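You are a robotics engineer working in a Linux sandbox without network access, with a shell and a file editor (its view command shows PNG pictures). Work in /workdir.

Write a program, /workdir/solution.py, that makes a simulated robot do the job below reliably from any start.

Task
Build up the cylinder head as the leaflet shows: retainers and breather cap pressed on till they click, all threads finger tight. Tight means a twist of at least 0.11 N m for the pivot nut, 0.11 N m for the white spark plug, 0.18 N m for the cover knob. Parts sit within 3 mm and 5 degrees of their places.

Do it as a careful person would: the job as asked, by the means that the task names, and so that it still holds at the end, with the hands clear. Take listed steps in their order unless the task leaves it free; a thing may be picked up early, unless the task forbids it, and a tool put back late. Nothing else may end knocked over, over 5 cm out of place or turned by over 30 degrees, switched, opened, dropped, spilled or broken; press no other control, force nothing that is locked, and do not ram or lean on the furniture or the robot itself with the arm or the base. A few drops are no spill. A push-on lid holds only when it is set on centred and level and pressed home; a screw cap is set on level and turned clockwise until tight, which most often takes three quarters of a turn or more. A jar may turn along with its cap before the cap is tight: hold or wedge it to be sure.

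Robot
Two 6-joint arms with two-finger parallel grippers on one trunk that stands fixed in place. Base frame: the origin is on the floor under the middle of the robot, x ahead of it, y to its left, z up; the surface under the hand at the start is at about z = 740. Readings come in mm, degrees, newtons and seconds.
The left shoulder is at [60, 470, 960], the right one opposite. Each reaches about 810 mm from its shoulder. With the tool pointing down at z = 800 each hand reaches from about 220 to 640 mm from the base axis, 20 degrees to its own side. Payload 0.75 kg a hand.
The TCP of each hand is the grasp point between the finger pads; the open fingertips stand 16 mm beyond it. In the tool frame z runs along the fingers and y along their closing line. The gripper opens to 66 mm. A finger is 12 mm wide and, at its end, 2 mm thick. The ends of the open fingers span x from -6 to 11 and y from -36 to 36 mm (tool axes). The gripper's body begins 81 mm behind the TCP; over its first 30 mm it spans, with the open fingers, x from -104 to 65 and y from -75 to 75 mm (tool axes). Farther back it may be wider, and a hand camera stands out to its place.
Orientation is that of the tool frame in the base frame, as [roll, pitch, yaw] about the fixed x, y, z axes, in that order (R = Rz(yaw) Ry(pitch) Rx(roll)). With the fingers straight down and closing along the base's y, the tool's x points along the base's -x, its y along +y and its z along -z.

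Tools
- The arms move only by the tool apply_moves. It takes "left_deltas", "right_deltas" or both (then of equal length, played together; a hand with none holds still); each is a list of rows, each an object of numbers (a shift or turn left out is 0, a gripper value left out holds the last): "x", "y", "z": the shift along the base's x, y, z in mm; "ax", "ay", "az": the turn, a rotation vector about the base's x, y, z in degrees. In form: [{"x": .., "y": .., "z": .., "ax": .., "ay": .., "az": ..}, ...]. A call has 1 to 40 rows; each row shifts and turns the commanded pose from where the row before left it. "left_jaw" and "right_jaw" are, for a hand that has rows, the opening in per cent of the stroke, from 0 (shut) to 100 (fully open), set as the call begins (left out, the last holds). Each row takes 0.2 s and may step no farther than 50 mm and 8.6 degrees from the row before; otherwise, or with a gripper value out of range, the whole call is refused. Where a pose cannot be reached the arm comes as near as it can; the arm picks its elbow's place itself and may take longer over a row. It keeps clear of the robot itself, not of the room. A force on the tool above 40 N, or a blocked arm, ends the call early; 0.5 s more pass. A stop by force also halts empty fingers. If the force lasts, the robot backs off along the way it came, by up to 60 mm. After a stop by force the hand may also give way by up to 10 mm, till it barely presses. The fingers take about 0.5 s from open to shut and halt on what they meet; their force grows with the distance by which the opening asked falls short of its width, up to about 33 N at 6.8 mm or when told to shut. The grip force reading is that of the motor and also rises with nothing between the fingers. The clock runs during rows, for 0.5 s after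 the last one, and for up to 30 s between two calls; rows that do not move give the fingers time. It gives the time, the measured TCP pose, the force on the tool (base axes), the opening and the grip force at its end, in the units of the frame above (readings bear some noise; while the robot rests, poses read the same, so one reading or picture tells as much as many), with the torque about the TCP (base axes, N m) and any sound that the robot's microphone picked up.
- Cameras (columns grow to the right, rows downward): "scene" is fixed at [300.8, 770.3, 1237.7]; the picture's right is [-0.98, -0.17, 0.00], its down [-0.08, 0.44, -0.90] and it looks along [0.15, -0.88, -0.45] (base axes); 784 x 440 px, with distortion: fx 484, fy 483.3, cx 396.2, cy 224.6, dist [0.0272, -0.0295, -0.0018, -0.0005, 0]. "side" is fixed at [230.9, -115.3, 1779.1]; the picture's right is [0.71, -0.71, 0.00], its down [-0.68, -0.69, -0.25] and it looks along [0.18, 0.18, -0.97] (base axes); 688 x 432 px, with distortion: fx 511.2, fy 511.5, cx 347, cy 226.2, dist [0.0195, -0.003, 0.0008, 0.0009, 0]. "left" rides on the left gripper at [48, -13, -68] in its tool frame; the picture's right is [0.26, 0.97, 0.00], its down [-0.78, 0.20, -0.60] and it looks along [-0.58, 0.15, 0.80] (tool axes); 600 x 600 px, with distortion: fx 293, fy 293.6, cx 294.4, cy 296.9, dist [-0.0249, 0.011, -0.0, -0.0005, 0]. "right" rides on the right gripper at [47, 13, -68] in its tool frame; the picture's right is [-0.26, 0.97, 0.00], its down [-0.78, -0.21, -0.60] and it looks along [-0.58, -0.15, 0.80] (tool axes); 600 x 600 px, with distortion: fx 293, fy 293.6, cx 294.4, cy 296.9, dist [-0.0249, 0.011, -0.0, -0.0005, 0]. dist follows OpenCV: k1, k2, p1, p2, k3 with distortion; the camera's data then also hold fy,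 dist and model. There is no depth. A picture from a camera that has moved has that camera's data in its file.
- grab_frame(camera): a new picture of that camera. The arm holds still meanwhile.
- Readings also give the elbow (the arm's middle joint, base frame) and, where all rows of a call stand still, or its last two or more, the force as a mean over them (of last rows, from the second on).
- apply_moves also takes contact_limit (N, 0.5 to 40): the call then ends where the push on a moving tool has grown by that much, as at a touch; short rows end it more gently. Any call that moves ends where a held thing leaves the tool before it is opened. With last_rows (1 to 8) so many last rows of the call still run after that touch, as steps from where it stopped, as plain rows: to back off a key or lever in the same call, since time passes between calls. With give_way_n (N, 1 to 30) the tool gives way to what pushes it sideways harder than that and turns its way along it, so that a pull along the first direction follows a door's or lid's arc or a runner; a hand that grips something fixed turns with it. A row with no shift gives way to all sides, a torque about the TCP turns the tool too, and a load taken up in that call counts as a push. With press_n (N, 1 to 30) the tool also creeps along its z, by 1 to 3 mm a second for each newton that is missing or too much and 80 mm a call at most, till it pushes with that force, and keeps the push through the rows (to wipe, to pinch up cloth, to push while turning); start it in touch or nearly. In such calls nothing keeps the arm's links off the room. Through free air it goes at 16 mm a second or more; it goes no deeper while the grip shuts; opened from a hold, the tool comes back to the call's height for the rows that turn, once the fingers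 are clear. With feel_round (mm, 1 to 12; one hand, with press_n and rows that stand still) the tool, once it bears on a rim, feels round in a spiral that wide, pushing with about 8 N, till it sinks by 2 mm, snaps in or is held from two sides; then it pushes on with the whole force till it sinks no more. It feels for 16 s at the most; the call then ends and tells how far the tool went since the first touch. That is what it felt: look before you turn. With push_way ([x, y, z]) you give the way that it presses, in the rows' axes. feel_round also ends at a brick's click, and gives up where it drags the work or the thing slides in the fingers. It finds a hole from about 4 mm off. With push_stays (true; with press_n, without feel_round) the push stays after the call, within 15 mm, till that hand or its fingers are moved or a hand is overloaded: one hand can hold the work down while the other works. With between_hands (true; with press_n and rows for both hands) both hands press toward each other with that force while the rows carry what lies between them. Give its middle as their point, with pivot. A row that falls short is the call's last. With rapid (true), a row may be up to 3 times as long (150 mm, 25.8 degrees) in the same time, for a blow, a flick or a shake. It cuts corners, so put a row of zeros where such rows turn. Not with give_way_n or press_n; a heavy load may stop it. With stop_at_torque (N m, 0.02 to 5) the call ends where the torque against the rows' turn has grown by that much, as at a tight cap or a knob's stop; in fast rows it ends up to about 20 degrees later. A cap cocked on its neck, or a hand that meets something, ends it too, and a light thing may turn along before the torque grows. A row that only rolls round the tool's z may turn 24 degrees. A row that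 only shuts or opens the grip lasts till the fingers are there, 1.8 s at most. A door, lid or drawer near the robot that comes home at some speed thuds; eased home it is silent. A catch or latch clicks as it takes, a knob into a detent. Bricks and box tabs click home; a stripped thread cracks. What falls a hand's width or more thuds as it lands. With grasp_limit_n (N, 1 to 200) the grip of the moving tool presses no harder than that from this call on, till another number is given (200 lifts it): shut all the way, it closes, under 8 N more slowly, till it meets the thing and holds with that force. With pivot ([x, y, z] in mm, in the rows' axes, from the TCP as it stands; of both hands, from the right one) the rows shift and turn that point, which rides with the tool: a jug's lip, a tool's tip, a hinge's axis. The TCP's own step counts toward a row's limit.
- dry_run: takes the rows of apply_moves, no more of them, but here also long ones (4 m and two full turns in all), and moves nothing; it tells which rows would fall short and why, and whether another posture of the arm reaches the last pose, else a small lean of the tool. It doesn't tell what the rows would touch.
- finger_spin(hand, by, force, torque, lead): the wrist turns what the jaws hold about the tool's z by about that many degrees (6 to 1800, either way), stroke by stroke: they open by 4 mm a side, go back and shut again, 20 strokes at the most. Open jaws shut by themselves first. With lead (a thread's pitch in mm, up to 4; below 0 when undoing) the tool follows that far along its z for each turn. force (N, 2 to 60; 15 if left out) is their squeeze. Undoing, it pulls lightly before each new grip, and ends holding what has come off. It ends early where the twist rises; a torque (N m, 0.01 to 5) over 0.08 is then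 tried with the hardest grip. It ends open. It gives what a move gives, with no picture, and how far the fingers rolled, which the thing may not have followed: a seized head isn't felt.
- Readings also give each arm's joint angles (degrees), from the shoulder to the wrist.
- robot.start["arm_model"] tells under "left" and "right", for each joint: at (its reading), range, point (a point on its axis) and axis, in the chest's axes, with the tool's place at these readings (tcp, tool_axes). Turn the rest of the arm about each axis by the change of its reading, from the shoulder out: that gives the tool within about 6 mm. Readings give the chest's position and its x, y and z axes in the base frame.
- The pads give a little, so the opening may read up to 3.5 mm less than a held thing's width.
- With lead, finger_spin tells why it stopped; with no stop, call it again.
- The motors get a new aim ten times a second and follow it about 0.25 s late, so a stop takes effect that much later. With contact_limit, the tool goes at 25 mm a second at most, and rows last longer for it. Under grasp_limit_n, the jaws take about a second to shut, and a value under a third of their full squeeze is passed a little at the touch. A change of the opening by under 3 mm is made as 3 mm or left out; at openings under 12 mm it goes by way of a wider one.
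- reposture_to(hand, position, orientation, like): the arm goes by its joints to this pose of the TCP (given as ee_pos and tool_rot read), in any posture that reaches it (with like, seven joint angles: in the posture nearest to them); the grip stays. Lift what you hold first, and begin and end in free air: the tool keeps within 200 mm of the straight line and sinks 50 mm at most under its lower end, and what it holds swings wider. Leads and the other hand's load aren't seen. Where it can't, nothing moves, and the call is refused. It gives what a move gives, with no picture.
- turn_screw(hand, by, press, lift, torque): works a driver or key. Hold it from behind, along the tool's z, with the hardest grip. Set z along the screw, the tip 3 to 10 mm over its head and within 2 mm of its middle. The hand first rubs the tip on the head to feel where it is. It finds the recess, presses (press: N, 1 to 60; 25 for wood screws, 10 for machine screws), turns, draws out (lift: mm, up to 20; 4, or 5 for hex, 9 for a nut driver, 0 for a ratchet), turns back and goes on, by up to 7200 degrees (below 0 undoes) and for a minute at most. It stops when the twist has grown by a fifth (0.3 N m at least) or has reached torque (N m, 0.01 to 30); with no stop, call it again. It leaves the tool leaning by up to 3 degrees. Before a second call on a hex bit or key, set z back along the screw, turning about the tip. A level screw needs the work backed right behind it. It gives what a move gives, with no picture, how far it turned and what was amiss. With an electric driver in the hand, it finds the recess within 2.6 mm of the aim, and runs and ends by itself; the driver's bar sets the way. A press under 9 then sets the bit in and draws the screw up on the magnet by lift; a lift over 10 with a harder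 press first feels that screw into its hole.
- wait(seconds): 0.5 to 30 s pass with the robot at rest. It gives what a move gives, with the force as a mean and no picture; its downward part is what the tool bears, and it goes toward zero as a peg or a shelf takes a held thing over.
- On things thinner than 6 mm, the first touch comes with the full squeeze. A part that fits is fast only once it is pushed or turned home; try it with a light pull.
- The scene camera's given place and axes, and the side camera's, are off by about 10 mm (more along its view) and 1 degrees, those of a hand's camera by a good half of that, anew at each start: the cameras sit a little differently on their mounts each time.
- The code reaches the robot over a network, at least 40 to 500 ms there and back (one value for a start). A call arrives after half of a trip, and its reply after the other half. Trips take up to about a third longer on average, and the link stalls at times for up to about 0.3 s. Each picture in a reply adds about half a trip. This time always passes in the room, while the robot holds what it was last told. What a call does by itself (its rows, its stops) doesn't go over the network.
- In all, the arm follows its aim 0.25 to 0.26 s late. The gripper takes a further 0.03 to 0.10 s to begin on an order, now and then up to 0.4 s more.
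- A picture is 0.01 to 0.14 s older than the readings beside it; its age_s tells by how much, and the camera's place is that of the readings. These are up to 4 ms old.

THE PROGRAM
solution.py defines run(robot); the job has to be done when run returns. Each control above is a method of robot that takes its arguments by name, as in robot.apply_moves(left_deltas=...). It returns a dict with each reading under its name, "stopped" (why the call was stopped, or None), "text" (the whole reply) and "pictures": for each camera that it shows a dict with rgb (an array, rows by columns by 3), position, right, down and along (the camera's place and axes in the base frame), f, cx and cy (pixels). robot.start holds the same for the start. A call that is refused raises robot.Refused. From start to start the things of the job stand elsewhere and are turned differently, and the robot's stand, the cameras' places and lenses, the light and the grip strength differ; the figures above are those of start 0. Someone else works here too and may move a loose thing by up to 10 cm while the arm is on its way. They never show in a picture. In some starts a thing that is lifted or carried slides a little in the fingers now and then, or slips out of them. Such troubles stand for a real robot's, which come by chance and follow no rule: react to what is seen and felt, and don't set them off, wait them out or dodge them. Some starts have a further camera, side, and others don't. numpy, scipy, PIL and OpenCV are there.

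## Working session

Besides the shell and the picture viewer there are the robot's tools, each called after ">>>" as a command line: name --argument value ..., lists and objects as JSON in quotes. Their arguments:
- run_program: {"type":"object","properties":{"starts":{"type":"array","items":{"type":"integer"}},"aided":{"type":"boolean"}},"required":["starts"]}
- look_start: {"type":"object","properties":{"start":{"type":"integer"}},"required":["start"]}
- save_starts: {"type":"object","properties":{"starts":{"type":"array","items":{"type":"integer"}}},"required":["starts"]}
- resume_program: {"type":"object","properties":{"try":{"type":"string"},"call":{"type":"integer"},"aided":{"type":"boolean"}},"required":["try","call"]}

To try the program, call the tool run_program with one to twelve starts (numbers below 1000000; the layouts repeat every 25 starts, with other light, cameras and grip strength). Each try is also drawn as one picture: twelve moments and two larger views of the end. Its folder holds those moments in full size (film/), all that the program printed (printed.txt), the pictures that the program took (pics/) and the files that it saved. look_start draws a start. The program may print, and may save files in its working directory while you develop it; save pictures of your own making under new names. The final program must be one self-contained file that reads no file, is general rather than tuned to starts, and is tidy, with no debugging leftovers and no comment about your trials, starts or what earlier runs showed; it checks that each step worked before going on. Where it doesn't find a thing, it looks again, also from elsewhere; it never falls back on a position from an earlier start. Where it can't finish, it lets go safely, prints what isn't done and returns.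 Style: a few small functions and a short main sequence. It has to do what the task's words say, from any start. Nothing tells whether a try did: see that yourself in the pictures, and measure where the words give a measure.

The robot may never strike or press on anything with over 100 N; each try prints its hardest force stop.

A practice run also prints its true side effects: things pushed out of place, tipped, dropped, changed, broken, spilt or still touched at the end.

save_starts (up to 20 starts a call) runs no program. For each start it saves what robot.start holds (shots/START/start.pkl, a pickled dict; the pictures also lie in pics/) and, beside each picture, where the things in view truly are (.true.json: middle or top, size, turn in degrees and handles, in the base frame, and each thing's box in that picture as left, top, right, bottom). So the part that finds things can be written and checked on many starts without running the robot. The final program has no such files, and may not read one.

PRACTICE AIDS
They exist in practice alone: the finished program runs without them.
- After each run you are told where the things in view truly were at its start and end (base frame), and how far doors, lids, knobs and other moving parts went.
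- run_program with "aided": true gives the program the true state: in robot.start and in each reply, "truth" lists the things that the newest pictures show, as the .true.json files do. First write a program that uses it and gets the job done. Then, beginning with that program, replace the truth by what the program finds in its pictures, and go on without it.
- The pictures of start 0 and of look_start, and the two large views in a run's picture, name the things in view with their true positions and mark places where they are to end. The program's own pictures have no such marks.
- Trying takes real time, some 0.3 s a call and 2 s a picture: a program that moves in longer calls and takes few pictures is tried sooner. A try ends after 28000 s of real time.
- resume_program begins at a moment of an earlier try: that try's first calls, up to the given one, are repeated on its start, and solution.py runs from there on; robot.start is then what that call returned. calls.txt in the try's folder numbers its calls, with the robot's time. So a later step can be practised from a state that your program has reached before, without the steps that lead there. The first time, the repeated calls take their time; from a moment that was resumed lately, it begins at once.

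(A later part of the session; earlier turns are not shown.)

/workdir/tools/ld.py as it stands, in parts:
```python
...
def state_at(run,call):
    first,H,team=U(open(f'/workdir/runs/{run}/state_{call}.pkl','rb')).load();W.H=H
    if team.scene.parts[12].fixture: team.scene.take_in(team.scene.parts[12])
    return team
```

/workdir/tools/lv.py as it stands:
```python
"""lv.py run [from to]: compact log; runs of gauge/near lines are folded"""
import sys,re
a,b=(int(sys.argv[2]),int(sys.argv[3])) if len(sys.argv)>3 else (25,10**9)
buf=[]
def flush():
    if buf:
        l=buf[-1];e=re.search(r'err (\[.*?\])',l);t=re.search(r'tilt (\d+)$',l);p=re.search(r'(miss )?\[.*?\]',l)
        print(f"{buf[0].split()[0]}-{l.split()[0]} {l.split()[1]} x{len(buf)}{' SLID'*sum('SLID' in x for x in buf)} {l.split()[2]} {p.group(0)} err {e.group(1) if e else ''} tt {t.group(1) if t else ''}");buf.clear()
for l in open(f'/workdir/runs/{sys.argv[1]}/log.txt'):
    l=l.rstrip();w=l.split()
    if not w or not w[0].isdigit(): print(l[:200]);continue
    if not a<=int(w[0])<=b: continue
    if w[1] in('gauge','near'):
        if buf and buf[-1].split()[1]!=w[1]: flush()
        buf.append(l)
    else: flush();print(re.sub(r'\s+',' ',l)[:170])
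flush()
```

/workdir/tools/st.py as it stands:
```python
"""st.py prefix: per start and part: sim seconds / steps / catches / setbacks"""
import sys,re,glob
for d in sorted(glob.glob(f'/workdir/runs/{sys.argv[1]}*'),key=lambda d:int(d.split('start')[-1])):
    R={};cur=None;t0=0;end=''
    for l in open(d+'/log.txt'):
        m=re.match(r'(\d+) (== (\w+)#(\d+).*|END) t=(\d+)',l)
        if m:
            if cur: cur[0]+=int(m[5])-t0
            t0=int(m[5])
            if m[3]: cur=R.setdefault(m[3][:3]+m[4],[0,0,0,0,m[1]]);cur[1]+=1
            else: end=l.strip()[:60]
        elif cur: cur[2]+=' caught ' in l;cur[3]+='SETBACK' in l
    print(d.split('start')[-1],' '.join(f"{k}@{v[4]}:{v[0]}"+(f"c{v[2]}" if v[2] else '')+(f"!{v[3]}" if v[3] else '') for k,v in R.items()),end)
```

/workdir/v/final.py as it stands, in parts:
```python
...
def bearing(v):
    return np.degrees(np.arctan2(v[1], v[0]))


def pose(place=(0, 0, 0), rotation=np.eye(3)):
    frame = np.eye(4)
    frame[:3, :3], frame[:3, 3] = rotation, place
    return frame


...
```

```bash
cd /workdir; python3 tools/st.py 028 2>&1 | cut -c1-300; for r in runs/028_*; do echo "-- $r"; grep "SETBACK" $r/log.txt | sed 's/ F \[.*//' | awk '{c=$1; $1="";$2="";$3=""; if($0==p){n++}else{if(p)print f, n"x", p; p=$0;n=1;f=c}} END{print f, n"x", p}' | cut -c1-110; done
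```

```text
125 spr0@60:70 spr1@92:158!4 ret2@193:80 ret3@243:103 rod4@308:71c1 rod5@370:71 arm6@421:66 arm7@464:184c4 nut8@620:369 nut9@808:613!2 plu10@1095:214 gas11@1184:182!2 cov12@1287:108c1 kno13@1352:351 cap14@1481:494 
129 spr0@24:68 spr1@49:43 ret2@76:61 ret3@113:1057!15 420 END t=1278 real=2230 not done: ['retainer', 'rod', 'rod'
133 spr0@58:96!1 spr1@119:86!2 ret2@180:72 ret3@235:107!1 rod4@293:113c3 rod5@424:58 arm6@484:112!1 arm7@560:50 nut8@591:380 nut9@783:300c1 plu10@953:149 gas11@1019:269c1!8 cov12@1194:55 kno13@1237:294 cap14@1361:95 1430 END t=2372 real=5755 not done: []
140 spr0@66:569!15 391 END t=716 real=1621 not done: ['spring', 'spring', 'reta
141 spr0@64:107!2 spr1@117:67c1 ret2@171:75 ret3@210:117 rod4@275:122c6 rod5@387:65 arm6@437:69!1 arm7@483:181!3 nut8@588:546!2 nut9@871:315 plu10@1038:199 gas11@1128:183!6 cov12@1237:168c4!1 kno13@1365:351c2 cap14@1520:202!4 1645 END t=2923 real=6145 not done: []
144 spr0@57:61 spr1@80:37 ret2@109:63 ret3@152:63 rod4@195:51 rod5@237:90 arm6@284:72c1 arm7@346:96!2 nut8@403:225c1 nut9@502:193 plu10@580:147 gas11@641:52 cov12@670:65 kno13@713:248 cap14@814:88 866 END t=1683 real=3855 not done: []
145 spr0@24:70 spr1@53:37 ret2@77:66 ret3@115:134!2 rod4@189:55 rod5@228:77c1 arm6@280:62 arm7@313:58 nut8@347:207 nut9@430:249 plu10@532:281 gas11@647:466!15 880 END t=1811 real=3984 not done: ['gasket', 'cover', 'knob
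147 spr0@58:61 spr1@83:37 ret2@109:63 ret3@152:76 rod4@200:58 rod5@249:65 arm6@296:56 arm7@332:80 nut8@371:196 nut9@461:231 plu10@569:148 gas11@633:51 cov12@664:59 kno13@704:255!1 cap14@817:81 862 END t=1649 real=3611 not done: []
148 spr0@24:71 spr1@54:36 ret2@78:73 ret3@122:116c1!2 rod4@189:67c1 rod5@249:55 arm6@292:49 arm7@321:125!1 nut8@385:256 nut9@515:398 plu10@722:219!1 gas11@818:61 cov12@859:80 kno13@915:324!1 cap14@1050:83 1099 END t=2062 real=4634 not done: []
149 spr0@60:62 spr1@92:78 ret2@146:60 ret3@191:61c1 rod4@247:43 rod5@291:75c3 arm6@378:54 arm7@412:48 nut8@443:235!2 nut9@562:234!1 plu10@676:124 gas11@747:395!15 1014 END t=1593 real=3706 not done: ['gasket', 'cover', 'kno
-- runs/028_start125
109 1x    spring a pose is out of reach
114 1x    spring the valve spring can't be put there as it is held
147 1x    spring a pose is out of reach
152 1x    spring the valve spring can't be put there as it is held
808 1x    nut no hand can take the pivot nut
819 1x    nut the pivot nut does not lie as was thought
1199 1x    gasket the fingers did not close on the gasket
1247 1x    gasket the gasket does not sit right
-- runs/028_start129
113 9x    retainer no hand can take the spring retainer
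285 1x    retainer the spring retainer does not lie as was thought
311 1x    retainer no hand can take the spring retainer
342 1x    retainer the spring retainer does not lie as was thought
370 1x    retainer the spring retainer is not to be seen
390 1x    retainer no hand can take the spring retainer
418 1x    retainer the spring retainer is not to be seen
-- runs/028_start133
88 2x    spring a pose is out of reach
137 1x    spring the valve spring can't be put there as it is held
242 1x    retainer the spring retainer is not under the hand
487 1x    arm the rocker arm does not lie as was thought
1028 5x    gasket the gasket can't be put there as it is held
1141 1x    gasket the gasket does not sit right
1159 1x    gasket the fingers did not close on the gasket
1184 1x    gasket stopped in row 4 (right hand): the held thing left the tool; the commanded pose is now the m
-- runs/028_start140
80 15x    spring the board does not come along
-- runs/028_start141
73 2x    spring the valve spring can't be put there as it is held
446 1x    arm the rocker arm is not under the hand
495 2x    arm the rocker arm can't be put there as it is held
545 1x    arm the rocker arm does not sit right
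598 2x    nut the pivot nut can't be put there as it is held
1137 6x    gasket the gasket can't be put there as it is held
1247 1x    cover stopped in row 5 (right hand): the held thing left the tool; the commanded pose is now the me
1584 1x    cap stopped in row 3 (right hand): the force on the tool passed its limit at 40 N (the readings are
1598 3x    cap the breather cap does not click
-- runs/028_start144
361 2x    arm the rocker arm can't be put there as it is held
-- runs/028_start145
124 1x    retainer the fingers did not close on the spring retainer
130 1x    retainer the spring retainer does not lie as was thought
690 1x    gasket the gasket does not sit right
713 1x    gasket the fingers do not get round the gasket
728 3x    gasket the fingers did not close on the gasket
777 1x    gasket the fingers do not get round the gasket
790 1x    gasket the fingers did not close on the gasket
814 1x    gasket the fingers do not get round the gasket
821 1x    gasket stopped in row 5 (right hand): the force on the tool passed its limit at 40 N (the readings a
825 1x    gasket stopped in row 4 (right hand): the force on the tool passed its limit at 40 N (the readings a
828 1x    gasket stopped in row 9 (right hand): the force on the tool passed its limit at 40 N (the readings a
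831 1x    gasket stopped in row 5 (right hand): the force on the tool passed its limit at 40 N (the readings a
845 3x    gasket the fingers did not close on the gasket
-- runs/028_start147
707 1x    knob the cover knob does not lie as was thought
-- runs/028_start148
126 1x    retainer the spring retainer is not under the hand
130 1x    retainer the spring retainer does not lie as was thought
324 1x    arm the rocker arm does not lie as was thought
736 1x    plug stopped in row 10 (right hand): the held thing left the tool; the commanded pose is now the mea
929 1x    knob the fingers did not close on the cover knob
-- runs/028_start149
455 2x    nut the pivot nut can't be put there as it is held
572 1x    nut the fingers did not close on the pivot nut
790 1x    gasket the gasket does not sit right
811 4x    gasket the fingers do not get round the gasket
893 2x    gasket the fingers did not close on the gasket
910 1x    gasket stopped in row 3 (right hand): the force on the tool passed its limit at 40 N (the readings a
919 4x    gasket the fingers did not close on the gasket
987 1x    gasket the fingers do not get round the gasket
1005 1x    gasket the fingers did not close on the gasket
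1011 1x    gasket stopped in row 2 (right hand): the force on the tool passed its limit at 40 N (the readings 
```

```bash
cd /workdir; python3 tools/lv.py 028_start145 647 730 | cut -c1-230; echo; python3 tools/lv.py 028_start149 747 812 | cut -c1-230
```

```text
647 tight [-53.9 0.2 81.2] tilt 0.2 yaw 105 0.85 True |true [-54. 0. 120.] err [ 0.1 0. -0.2] yaw -134 tilt 0
647 == gasket#11 placed=False t=1345 real=2933 cpu=202
647 plan gasket right cost 18 lean 0 w 9 gap 21.0 final True tilt 0
649 confirm [ -74.9 -165.7 8. ] tilt 0.0 yaw 0 0.53 |true [ -74. -165. 10.] err [-0.9 -0.7 0. ] yaw 0 tilt 0
651-653 near x2 0.78 miss [-0.9  0.1  0.1] err [-1.3 -1.   0. ] tt 0
656-656 gauge x1 0.70/1 [ -75.1 -165.3   49.7] err [-1.1 -0.3 -0.3] tt 1
656 == gasket#11 placed=False t=1362 real=2966 cpu=206
657 watch left [-12.4 260. 119.4]
660-672 gauge x5 0.90/2 [ 19.8   0.9 113.3] err [-0.8 -0.  -0.7] tt 11
672 lower 0.5 0 5.38
675-675 gauge x1 0.92/2 [ 19.   -0.9 110.5] err [-0.5  0.2 -0.5] tt 12
675 lower 4.38 2.5 1.82
678-678 gauge x1 0.92/2 [ 19.3  -1.4 109.1] err [-1.3 -0.4  0. ] tt 12
678 lower 0 2.5 0.41
683 inspect 0.93 False [ 19. -0.5 101.8] tilt 4.8 yaw 180 |true [ 18. 0. 104.] err [ 1.2 -0.5 -0.2] yaw 0 tilt 4
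690 inspect 0.95 False [ 19. -0.1 101.2] tilt 4.1 yaw -180 |true [ 18. 0. 104.] err [ 1.1 -0.1 -0.9] yaw 0 tilt 4
690 !! SETBACK gasket the gasket does not sit right F [9.6, 7.7, -0.3] T [-0.03, 0.13, 0.1] gap 65.5
692 == gasket#11 placed=False t=1432 real=3131 cpu=217
692 plan gasket right cost 40 lean 8 w 9 gap 22.45865407072032 final True tilt 16
694 confirm [ 18.5 -0.5 101.2] tilt 3.6 yaw -179 0.53 |true [ 18. 0. 104.] err [ 0.6 -0.5 -0.8] yaw 0 tilt 4
694 plan gasket right cost 45 lean 11 w 9 gap 20.482335834766218 final True tilt 18
696 confirm [ 19.2 -0.2 101.2] tilt 5.2 yaw -179 0.53 |true [ 18. 0. 104.] err [ 1.3 -0.3 -0.8] yaw 0 tilt 4
698-712 near x8 0.83 miss [-1.6 -0.8 -6.1] err [ 0.9 -0.6 -0.8] tt 4
713 !! SETBACK gasket the fingers do not get round the gasket F [-3.0, -1.4, 13.6] T [-0.16, 0.06, -0.18] gap 21.8
715 == gasket#11 placed=False t=1478 real=3251 cpu=235
715 plan gasket right cost 47 lean 8 w 9 gap 22.45865407072032 final True tilt 16
719 confirm [ 19. -1.2 101.2] tilt 2.8 yaw 0 0.53 |true [ 18. 0. 100.] err [ 1.1 -1.2 3.2] yaw 0 tilt 0
721-727 near x4 0.91 miss [-1.9  0.4 -0.6] err [-0.1 -2.2  3.1] tt 0
728 !! SETBACK gasket the fingers did not close on the gasket F [-2.6, -1.5, 2.1] T [0.02, 0.09, 0.03] gap 0.0

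747 tight [-54.6 -0. 81.4] tilt 0.4 yaw 105 0.82 True |true [-54. 0.1 120. ] err [-0.3 -0.2 -0. ] yaw 106 tilt 0
747 == gasket#11 placed=False t=1198 real=2751 cpu=232
747 plan gasket right cost 9 lean 0 w 9 gap 21.0 final True tilt 0
749 confirm [ -74.6 -165.5 8. ] tilt 0.0 yaw -180 0.53 |true [ -73.2 -162.3 10. ] err [-1.4 -3.2 0. ] yaw -1 tilt 0
751-753 near x2 0.83 miss [-0.   0.4  0.4] err [-2.  -3.6  0. ] tt 0
756-756 gauge x1 0.79/1 [ -71.9 -164.8   51.2] err [-1.7 -3.6 -0.8] tt 1
756 == gasket#11 placed=False t=1211 real=2776 cpu=236
757 watch left [-12. 260. 119.6]
760-772 gauge x5 0.89/2 [ 19.6  -0.3 111.4] err [-0.1 -0.6  0.3] tt 10
772 lower 0.5 0 3.81
775-775 gauge x1 0.92/2 [ 19.5  -1.4 108.7] err [-0.1 -0.7 -0.3] tt 10
775 lower 2.81 2.5 1.51
778-778 gauge x1 0.91/2 [ 19.8  -1.7 108. ] err [ 0.1 -1.  -0.1] tt 10
778 lower 0 2.5 0.61
783 inspect 0.93 False [ 19. -0.7 102.1] tilt 5.1 yaw -180 |true [ 19. 0.3 104. ] err [ 0.2 -1. 0.1] yaw -1 tilt 4
790 inspect 0.87 False [ 18.6 -0.7 101.3] tilt 4.6 yaw -180 |true [ 19. 0.3 104. ] err [-0.3 -0.9 -0.7] yaw -1 tilt 4
790 !! SETBACK gasket the gasket does not sit right F [8.1, 6.5, 0.2] T [-0.01, 0.09, -0.07] gap 65.3
792 == gasket#11 placed=False t=1266 real=2908 cpu=248
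792 plan gasket right cost 29 lean 0 w 9 gap 17.009654674486022 final True tilt 14
794 confirm [ 18.1 0.5 101.3] tilt 5.1 yaw -180 0.53 |true [ 19. 0.3 104. ] err [-0.7 0.2 -0.7] yaw -1 tilt 4
796-810 near x8 0.81 miss [-1.5 -0.2 -5.2] err [-0.5  0.5 -0.7] tt 4
811 !! SETBACK gasket the fingers do not get round the gasket F [-2.7, -2.2, 16.3] T [-0.19, 0.32, -0.03] gap 17.9
```

```bash
cd /workdir && python3 tools/lv.py 028_start144 641 670 | cut -c1-230; echo; python3 tools/lv.py 028_start147 633 664 | cut -c1-230; echo;  python3 tools/lv.py 028_start148 818 859 | cut -c1-230
```

```text
641 tight [-54.4 -0.2 81. ] tilt 0.1 yaw 100 0.82 True |true [-54. 0.1 120. ] err [-0.3 -0.2 -0.4] yaw 100 tilt 0
641 == gasket#11 placed=False t=1230 real=2791 cpu=193
641 plan gasket right cost 10 lean 0 w 9 gap 21.0 final True tilt 0
643 confirm [ -75.3 -165.6 8. ] tilt 0.1 yaw -0 0.46 |true [ -72.1 -165.3 10. ] err [-3.2 -0.4 0. ] yaw 0 tilt 0
645-645 near x1 0.79 miss [ 0.4 -0.7  3.5] err [-2.3 -1.   0. ] tt 0
647 weak look right 0.6506550218340611
647-647 near x1 0.79 miss [ 0.7  1.3 -0.9] err [-3.4 -0.7  0. ] tt 0
650-650 gauge x1 0.71/1 [ -75.8 -166.6   48. ] err [-2.7 -1.4 -1. ] tt 1
650 == gasket#11 placed=False t=1246 real=2817 cpu=198
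651 watch left [-66.3 199.4 97.7]
654-663 gauge x4 SLID 0.92/2 [ 19.8   1.1 110.8] err [0.2 1.7 0.8] tt 11
663 lower 0.5 0 3.35
666-666 gauge x1 0.90/2 [ 20.1   1.2 108.6] err [-0.5  0.8 -0.4] tt 11
666 lower 0 0.0 1.12
670 inspect 0.96 True [18.5 0.8 98.4] tilt 0.3 yaw 180 |true [ 18. 0.3 100. ] err [0.5 0.5 0.4] yaw 179 tilt 0
670 == cover#12 placed=False t=1282 real=2916 cpu=208
670 plan cover right cost 9 lean -9 w 35 gap 65.92043938695234 final True tilt 9

633 tight [-54. -0.5 80.9] tilt 0.7 yaw 91 0.83 True |true [-54. 0.1 120. ] err [-0.2 -0.2 -0.5] yaw -31 tilt 0
633 == gasket#11 placed=False t=1203 real=2627 cpu=200
633 plan gasket right cost 10 lean 0 w 9 gap 21.0 final True tilt 0
635 confirm [ -75.3 -165.5 8. ] tilt 0.1 yaw 180 0.43 |true [ -74.4 -162.7 10. ] err [-1. -2.8 0. ] yaw -2 tilt 0
637-641 near x3 0.78 miss [-0.4 -1.  -1.3] err [ 0.3 -3.   0. ] tt 0
644-644 gauge x1 0.71/1 [ -72.8 -166.2   49.9] err [ 0.7 -3.5 -0.1] tt 1
644 == gasket#11 placed=False t=1219 real=2661 cpu=203
645 watch left [-254.1 54.7 119.5]
648-660 gauge x5 SLID 0.91/2 [ 18.7   0.1 108.1] err [ 0.   0.4 -1. ] tt 11
660 lower 0.5 0 0.62
664 inspect 0.91 True [18.8 -1.4 97.2] tilt 0.4 yaw 180 |true [ 18. -0.4 100. ] err [ 0.7 -1. -0.8] yaw 178 tilt 0
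664 == cover#12 placed=False t=1254 real=2750 cpu=213
664 plan cover right cost 6 lean 9 w 35 gap 65.92043938695234 final True tilt 4

818 tight [-54.2 -0.2 81.5] tilt 0.3 yaw -179 0.91 True |true [-54. 0. 120.] err [-0.2 0. 0.1] yaw 61 tilt 0
818 == gasket#11 placed=False t=1514 real=3463 cpu=212
818 plan gasket left cost 40 lean 45 w 9 gap 23.454898239383844 final True tilt 45
820 confirm [ -74.7 -165.4 8. ] tilt 0.1 yaw 180 0.49 |true [ -75. -165. 10.] err [ 0.3 -0.4 0. ] yaw 0 tilt 0
822-824 near x2 0.90 miss [ 0.5  1.  -0.9] err [ 0.  -0.6  0. ] tt 0
827-827 gauge x1 0.87/1 [ -78.5 -165.6   44.9] err [-0.6 -0.7 -0.1] tt 1
827 == gasket#11 placed=False t=1537 real=3503 cpu=221
828 watch right [ -12. -168.6 80.3]
831-852 gauge x8 0.92/2 [ 19.7  -0.6 110.2] err [ 0.2 -0.6  0.2] tt 12
852 lower 0.5 0 1.92
855-855 gauge x1 0.95/2 [ 19.6  -0.4 107.8] err [ 0.  -0.4 -0.3] tt 11
855 lower 0 0.0 0.25
859 inspect 0.94 True [17.7 -0. 97.9] tilt 0.2 yaw 180 |true [ 18. 0. 100.] err [-0.3 -0. -0.1] yaw 0 tilt 0
859 == cover#12 placed=False t=1575 real=3593 cpu=229
859 plan cover right cost 23 lean -54 w 35 gap 64.88063381569631 final True tilt 54
```

```bash
cd /workdir && grep -A0 "^6[678][0-9] .*gauge\|^68[0-9] .*inspect" runs/028_start145/log.txt | cut -c1-200; grep "^7[678][0-9] .*gauge\|^78[0-9] .*inspect" runs/028_start149/log.txt | cut -c1-200; grep "^[89][0-9][0-9] .*confirm" runs/028_start149/log.txt | cut -c1-160 | head; cat tools/over.py | head -40; python3 tools/over.py 028_start145 300 2 4 677 678 682 683 028_start149:777 778 782 783
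```

```text
660   gauge 0.87/2  [ 20.5  -2.1 180.8] tilt 11.1 yaw -180 dhold [0. 0. 0.] [0. 0. 0.] gap 7.3 |true [ 21.  -2. 182.] err [-0.2 -0.1  0.7] yaw 0 tilt 11
663   gauge 0.89/2  [ 19.3  -1.5 166. ] tilt 10.9 yaw 180 dhold [0. 0. 0.] [0. 0. 0.] gap 7.3 |true [ 20.  -1. 168.] err [-0.3 -0.5 -0.1] yaw 0 tilt 11
666   gauge 0.89/2  [ 20.5  -0.2 117. ] tilt 11.3 yaw 179 dhold [0. 0. 0.] [0. 0. 0.] gap 7.3 |true [ 21.   0. 119.] err [-0.1 -0.2 -0.1] yaw 0 tilt 11
669   gauge 0.92/2  [ 19.1   0.3 116.3] tilt 11.7 yaw -179 dhold [-0. -0.  0.] [0. 0. 0.] gap 7.3 |true [ 20.   1. 119.] err [-0.5 -0.7 -0.8] yaw 1 tilt 11
672   gauge 0.90/2  [ 19.8   0.9 113.3] tilt 11.5 yaw -179 dhold [ 0.  0. -0.] [0. 0. 0.] gap 7.3 |true [ 21.   1. 116.] err [-0.8 -0.  -0.7] yaw 1 tilt 11
--
675   gauge 0.92/2  [ 19.   -0.9 110.5] tilt 12.1 yaw -180 dhold [-0.  0.  0.] [0. 0. 0.] gap 7.3 |true [ 20.  -1. 113.] err [-0.5  0.2 -0.5] yaw 1 tilt 12
--
678   gauge 0.92/2  [ 19.3  -1.4 109.1] tilt 12.0 yaw -179 dhold [-0. -0.  0.] [0. 0. 0.] gap 7.3 |true [ 21.  -1. 111.] err [-1.3 -0.4  0. ] yaw 1 tilt 12
--
683  inspect 0.93 False [ 19.   -0.5 101.8] tilt 4.8 yaw 180 |true [ 18.   0. 104.] err [ 1.2 -0.5 -0.2] yaw 0 tilt 4
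760   gauge 0.88/2  [ 19.6   2.9 178.3] tilt 11.7 yaw -180 dhold [0. 0. 0.] [0. 0. 0.] gap 7.4 |true [ 19.9   4.3 180. ] err [ 0.1 -1.4  0.3] yaw -1 tilt 12
763   gauge 0.86/2  [ 18.3   0.5 162.2] tilt 11.6 yaw 180 dhold [ 0. -0. -0.] [0. 0. 0.] gap 7.4 |true [ 19.    1.3 164. ] err [-0.3 -0.8  0.2] yaw -1 tilt 11
766   gauge 0.85/2  [ 19.3  -0.7 163.8] tilt 11.1 yaw 179 dhold [ 0. -0. -0.] [0. 0. 0.] gap 7.4 |true [ 20.    0.3 166. ] err [-0.3 -1.  -0.2] yaw -2 tilt 11
769   gauge 0.92/2  [ 19.6  -0.6 116.9] tilt 10.5 yaw -179 dhold [0. 0. 0.] [0. 0. 0.] gap 7.4 |true [ 20.    0.3 119. ] err [-0.1 -0.9 -0.1] yaw -1 tilt 10
772   gauge 0.89/2  [ 19.6  -0.3 111.4] tilt 10.6 yaw -179 dhold [ 0. -0.  0.] [0. 0. 0.] gap 7.4 |true [ 20.    0.3 113. ] err [-0.1 -0.6  0.3] yaw -1 tilt 10
775   gauge 0.92/2  [ 19.5  -1.4 108.7] tilt 10.2 yaw -179 dhold [0. 0. 0.] [0. 0. 0.] gap 7.4 |true [ 20.   -0.7 111. ] err [-0.1 -0.7 -0.3] yaw 0 tilt 10
778   gauge 0.91/2  [ 19.8  -1.7 108. ] tilt 10.5 yaw 180 dhold [ 0. -0.  0.] [0. 0. 0.] gap 7.4 |true [ 20.   -0.7 110. ] err [ 0.1 -1.  -0.1] yaw 0 tilt 10
783  inspect 0.93 False [ 19.   -0.7 102.1] tilt 5.1 yaw -180 |true [ 19.    0.3 104. ] err [ 0.2 -1.   0.1] yaw -1 tilt 4
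816  confirm [ 18.2   0.3 101.3] tilt 4.6 yaw 0 0.53 |true [ 19.    0.3 104. ] err [-0.7  0.  -0.7] yaw -1 tilt 4
838  confirm [ 18.2   0.4 101.4] tilt 4.6 yaw 0 0.53 |true [ 19.    0.3 104. ] err [-0.6  0.1 -0.6] yaw -1 tilt 4
860  confirm [ 18.3   0.4 101.4] tilt 4.7 yaw 0 0.53 |true [ 19.    0.3 104. ] err [-0.5  0.1 -0.6] yaw -1 tilt 4
882  confirm [ 18.2   0.  101.2] tilt 6.1 yaw 1 0.53 |true [ 18.   -0.7 100. ] err [0.4 0.7 3.1] yaw -1 tilt 0
899  confirm [ 18.1  -1.  101. ] tilt 6.3 yaw 1 0.53 |true [ 17.   -0.7 100. ] err [ 1.3 -0.3  3. ] yaw -1 tilt 0
914  confirm [ 18.2  -0.9 101. ] tilt 6.4 yaw 1 0.53 |true [ 17.    0.3 100. ] err [ 1.4 -1.2  3. ] yaw -1 tilt 0
925  confirm [ 18.4   1.2 100.9] tilt 6.0 yaw 0 0.53 |true [ 18.   -0.7 100. ] err [0.5 1.9 2.9] yaw -1 tilt 0
928  confirm [ 18.3   0.3 100.8] tilt 6.2 yaw 1 0.53 |true [ 18.   -0.7 100. ] err [0.5 1.  2.8] yaw -1 tilt 0
941  confirm [ 18.1  -0.7 100.8] tilt 6.2 yaw 1 0.53 |true [ 17.   -0.7 100. ] err [ 1.3 -0.   2.7] yaw -1 tilt 0
954  confirm [ 18.1  -0.9 100.7] tilt 6.4 yaw 1 0.53 |true [ 17.   -0.7 100. ] err [ 1.3 -0.2  2.7] yaw -1 tilt 0
"""over.py run crop scale cols calls...: pictures with the model drawn (crop round the pads; suffix n = no overlay) -> v/a.png"""
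import sys; sys.path[:0]=['/workdir/tools','/workdir/dev']
from replay import load,glob,json,pickle
from harness import *
FIX=fixtures()
def draw(p,shape,frame,im,sc,col=(0,0,255)):
    _,uv,_,_=p.outline(shape,frame)
    for u,v in uv: cv2.circle(im,(int((u+.5)*sc),int((v+.5)*sc)),0,col,-1)
def entries(run):
    run=run if '/' in run else '/workdir/runs/'+run
    L=pickle.load(open(f'{run}/log.pkl','rb'));fs=[f for f in sorted(glob.glob(run+'/pics/*.png'),key=lambda f:int(f.split('/')[-1].split('_')[0])) if '/000_' not in f]
    first=L[0].get('first',0) if L[0]['name']=='note' else 0
    out={};n=first;k=0;G=sum(e['name']=='grab_frame' for e in L);fs=fs[len(fs)-G:]
    for e in L:
        if e['name']!='note': n+=1
        if e['name']=='grab_frame': cur=out[n]=dict(f=fs[k],truth=e['reply'].get('truth'));k+=1
        elif e['name']=='note' and e.get('call') in out: out[e['call']].update(e)
    return out
def picture(e):
    p=load(e['f']);p.pose=e['pose'];hand=[faces(f) for f in fingers(e['gap'],2.2,.5)];p.blind=moved(hand,inv(e['seat']));p.hands=moved(hand,e['tool']);return p
if __name__=='__main__':
    run,crop,sc,cols=sys.argv[1:5];crop,sc,cols=int(crop),float(sc),int(cols);EE={};ims=[]
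    for a in sys.argv[5:]:
        if ':' in a: run,a=a.split(':')
        E=EE[run]=EE.get(run) or entries(run);e=E[int(a.rstrip('n'))];p=picture(e)
        im=cv2.resize((255*(p.rgb[:,:,::-1]/255.)**.65).astype(np.uint8),None,fx=sc,fy=sc,interpolation=cv2.INTER_CUBIC)
        if a[-1]!='n':
            draw(p,FIX,inv(e['pose']),im,sc,(0,255,0))
            for name,f in e['parts']: draw(p,KINDS[name].shape,inv(e['pose'])@f,im,sc,(255,255,0))
            if e['held']: draw(p,KINDS[e['held']].shape,inv(e['seat'])@e['hold'],im,sc)
        c=p.pixels(apply(inv(e['seat']),(apply(e['hold'],KINDS[e['held']].middle)+PAD)/2 if e['held'] else PAD+20*Z));u,v=np.clip(c-crop/2,0,600-crop)
        im=im[int(v*sc):int(v*sc)+int(crop*sc),int(u*sc):int(u*sc)+int(crop*sc)][::-1,::-1].copy();cv2.putText(im,a,(4,14),0,.5,(0,255,255));ims.append(im)
    ims+=[ims[0]*0]*(-len(ims)%cols);cv2.imwrite('/workdir/v/a.png',np.vstack([np.hstack(ims[k:k+cols]) for k in range(0,len(ims),cols)]))
```

View /workdir/v/a.png

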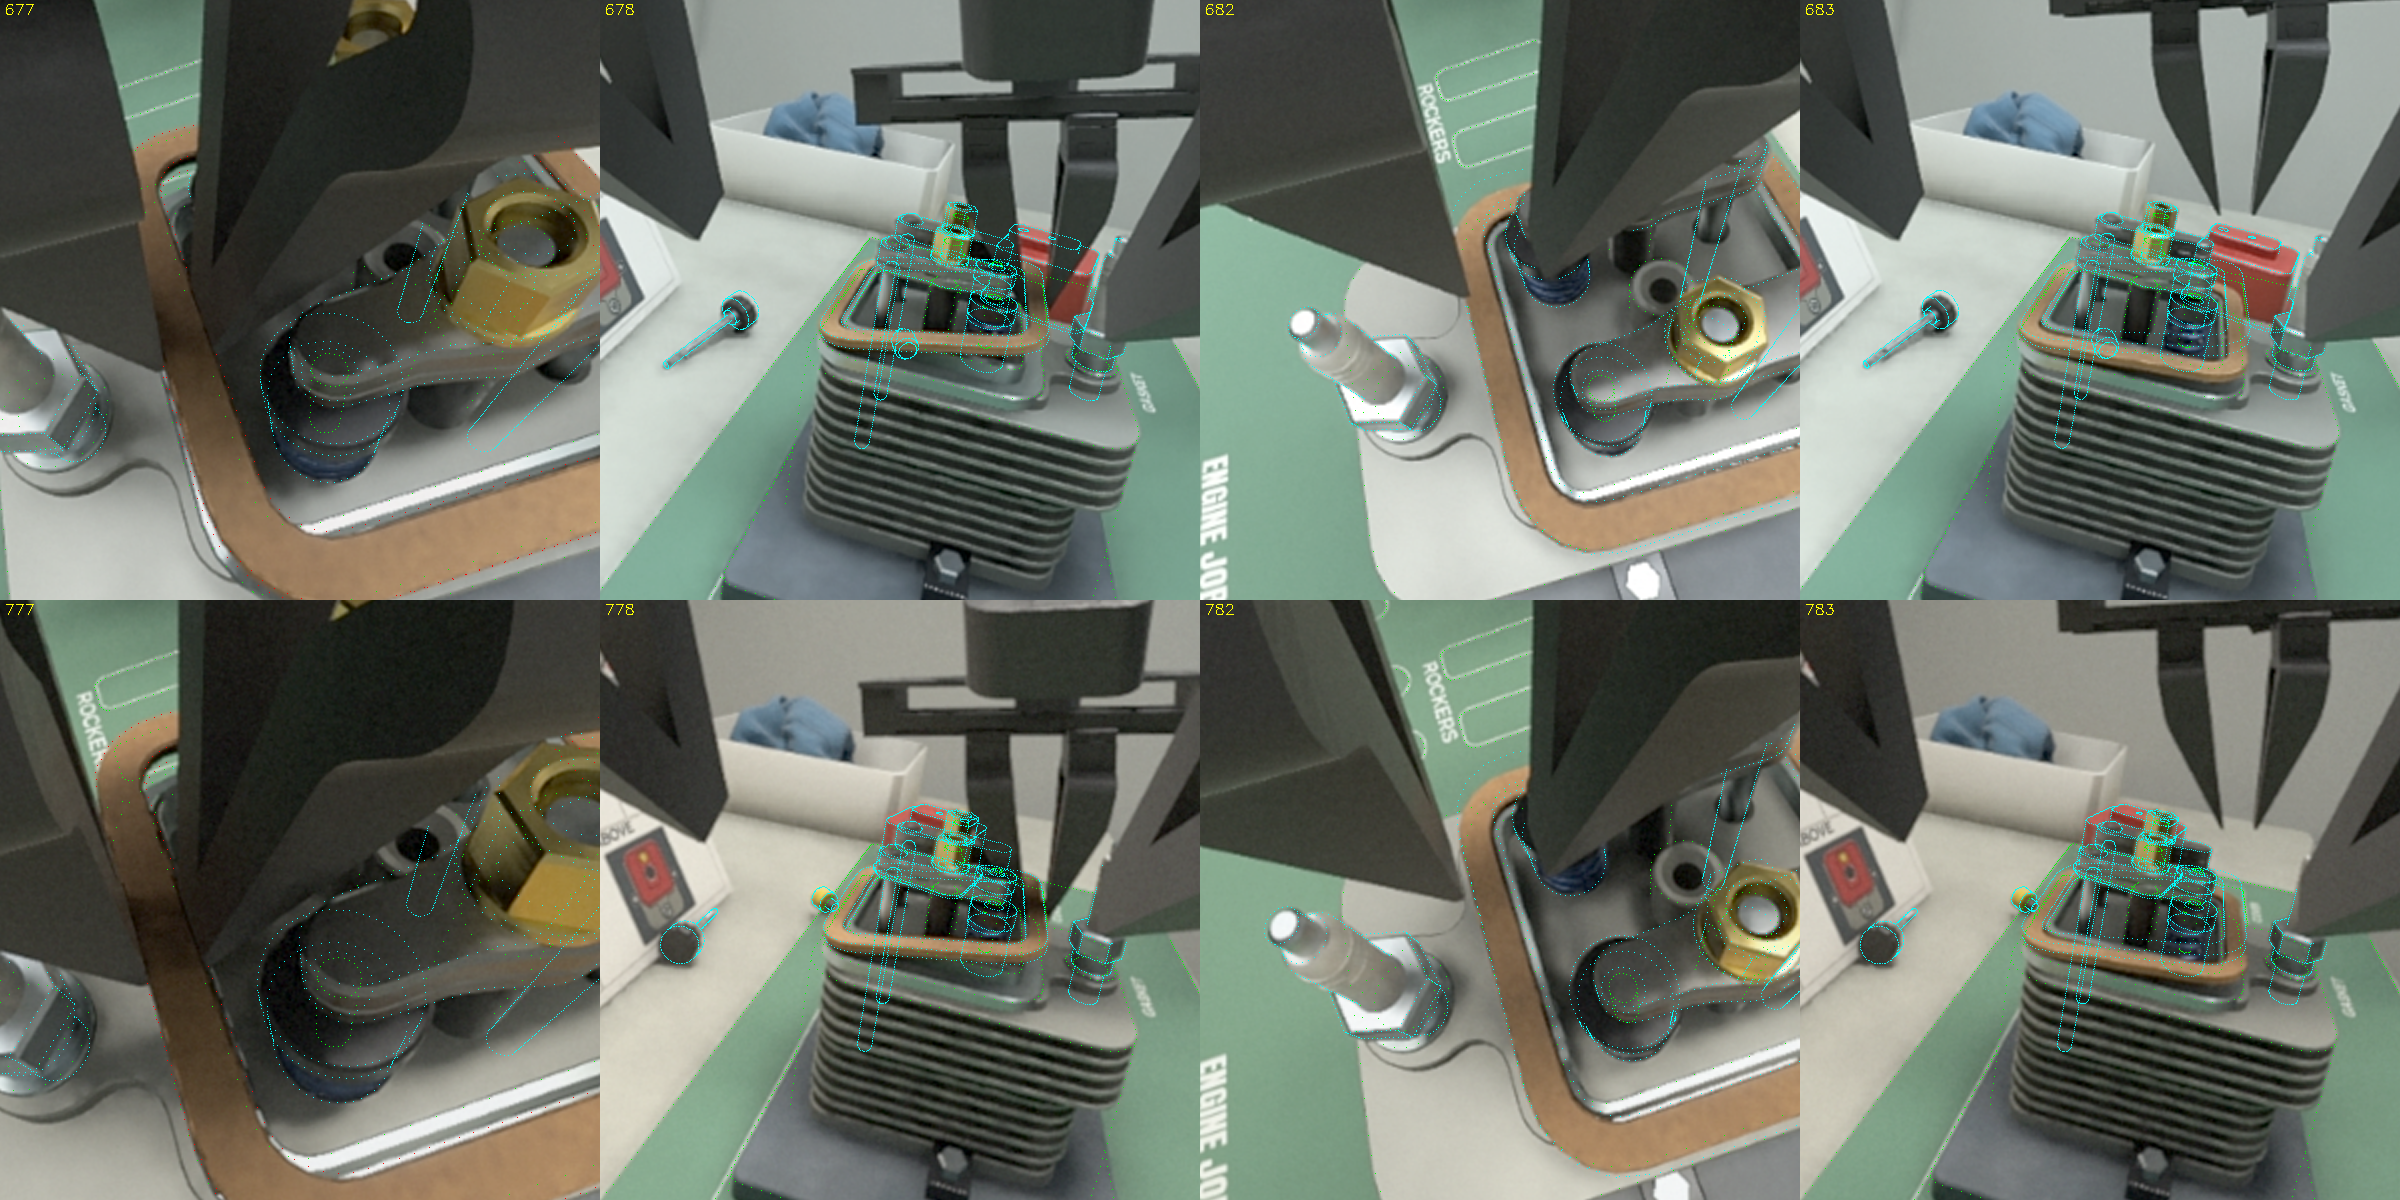

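```bash
cd /workdir && cat tools/ld.py | head -30; cat > /tmp/t.py <<'E'
import sys; sys.path[:0]=['/workdir/tools']
from ld import *
for run,c in (('028_start145',692),('028_start149',792),('028_start125',1247),('028_start133',1141)):
    import glob
    cs=sorted(int(f.split('_')[-1][:-4]) for f in glob.glob(f'/workdir/runs/{run}/state_*.pkl'));c=next(k for k in cs if k>=c)
    t=state_at(run,c);g=t.scene.parts[11];print(run,c,g.pose[:3,3],g.pose[:3,2]*57.3,bearing(g.pose[:,0]))
E
python3 /tmp/t.py; python3 tools/lv.py 028_start125 1184 1290 | cut -c1-200
```

```text
"""load(run,call) -> team, offline"""
import sys; sys.path[:0]=['/workdir/tools','/workdir/dev']
from over import *
def state_at(run,call):
    first,H,team=U(open(f'/workdir/runs/{run}/state_{call}.pkl','rb')).load();W.H=H
    if team.scene.parts[12].fixture: team.scene.take_in(team.scene.parts[12])
    return team
028_start145 692 [ 19.   -0.1 101.2] [ 4.  -0.7 57.2] -179.71607098801675
028_start149 792 [ 18.6  -0.7 101.3] [ 4.3  1.5 57.1] -179.5029767871011
028_start125 1249 [ 21.    0.4 102.2] [ 5.7 -0.1 57. ] -179.22290747151894
028_start133 1143 [ 14.9   0.7 102.2] [-4.4 -0.2 57.1] 1.53344078187794
1184 tight [-54.3 0.6 81.6] tilt 0.3 yaw -169 0.75 True |true [-54.1 -1.1 120. ] err [-0.3 1.5 0.2] yaw 137 tilt 0
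1184 == gasket#11 placed=False t=2151 real=4692 cpu=320
1184 plan gasket left cost 54 lean 28 w 9 gap 23.66395051412358 final True tilt 29
1186 confirm [ -74. -165.6 8. ] tilt 0.1 yaw 0 0.53 |true [ -72.9 -168.6 10. ] err [-1.1 3. 0. ] yaw 2 tilt 0
1188-1198 near x6 0.77 miss [ 0.   1.1 -2.1] err [-0.9  3.2  0. ] tt 0
1199 !! SETBACK gasket the fingers did not close on the gasket F [0.0, -4.0, 4.7] T [0.16, -0.02, 0.0] gap 0.0
1201 == gasket#11 placed=False t=2183 real=4765 cpu=330
1201 plan gasket left cost 53 lean 28 w 9 gap 18.66395051412358 final True tilt 30
1204 confirm [ -85.9 -174.8 8. ] tilt 0.0 yaw -14 0.51 |true [ -84.3 -178.2 10. ] err [-1.7 3.4 0. ] yaw -11 tilt 0
1204 plan gasket left cost 48 lean 27 w 9 gap 22.0788070207784 final True tilt 29
1206 confirm [ -85.8 -174.5 8. ] tilt 0.4 yaw -13 0.51 |true [ -84.2 -177.2 10. ] err [-1.6 2.7 0. ] yaw -11 tilt 0
1208-1212 near x3 0.82 miss [ 0.1  0.2 -1.3] err [-1.5  2.9  0. ] tt 0
1215-1215 gauge x1 SLID 0.74/1 [ -88.9 -172.1   43.8] err [-2.7  3.   0.8] tt 0
1215 == gasket#11 placed=False t=2208 real=4824 cpu=340
1216 watch right [ -12.6 -168.7 80.1]
1219-1231 gauge x5 0.89/2 [ 20.9  -0.2 110.8] err [ 0.3 -0.4 -0.3] tt 11
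1231 lower 0.5 0 2.89
1234-1234 gauge x1 0.88/2 [ 20.6   0.2 109.6] err [-0.1 -0.  -0.5] tt 11
1234 lower 0 0.0 1.69
1239 inspect 0.91 False [ 20.2 0.5 102.4] tilt 5.5 yaw -179 |true [ 21.1 1.3 105. ] err [-0.6 -0.8 -0.6] yaw 3 tilt 5
1247 inspect 0.88 False [ 21. 0.4 102.2] tilt 5.7 yaw -179 |true [ 21.1 1.3 105. ] err [ 0.1 -0.8 -0.8] yaw 3 tilt 5
1247 !! SETBACK gasket the gasket does not sit right F [-9.9, -11.7, -2.2] T [-0.06, 0.14, -0.04] gap 66.0
1249 == gasket#11 placed=False t=2274 real=4950 cpu=352
1249 plan gasket left cost 65 lean 45 w 9 gap 16.790067540481097 final True tilt 40
1252 confirm [ 20.2 0.3 102.2] tilt 5.1 yaw -180 0.51 |true [ 21.1 1.3 105. ] err [-0.6 -1. -0.8] yaw 3 tilt 5
1254-1260 near x4 0.87 miss [ 1.5 -1.1 -1.8] err [ 0.   0.1 -0.9] tt 5
1263-1263 gauge x1 SLID 0.77/1 [ 19.1   0.7 157.4] err [-0.6 -0.5  0.4] tt 8
1263 == gasket#11 placed=False t=2303 real=5002 cpu=360
1264 watch right [ -12.6 -144. 121.3]
1267-1279 gauge x5 0.92/2 [ 19.8  -1.  112.3] err [ 0.1 -0.2  0.2] tt 9
1279 lower 0.5 0 5.49
1282-1282 gauge x1 0.92/2 [ 17.8   1.7 108. ] err [-0.1 -0.6 -0. ] tt 9
1282 lower 4.49 2.5 0.98
1287 inspect 0.94 True [17.8 0.5 97.9] tilt 0.6 yaw 180 |true [ 18. 0.4 100. ] err [-0.2 0.1 -0.1] yaw 2 tilt 0
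1287 == cover#12 placed=False t=2333 real=5081 cpu=366
1287 plan cover right cost 30 lean 0 w 35 gap 47.5 final False tilt 2
1290 confirm [ -89.5 -324.8 0.1] tilt 0.2 yaw 19 0.46 |true [ -87.4 -325.1 33. ] err [-2.1 0.2 -0.4] yaw 22 tilt 0
```

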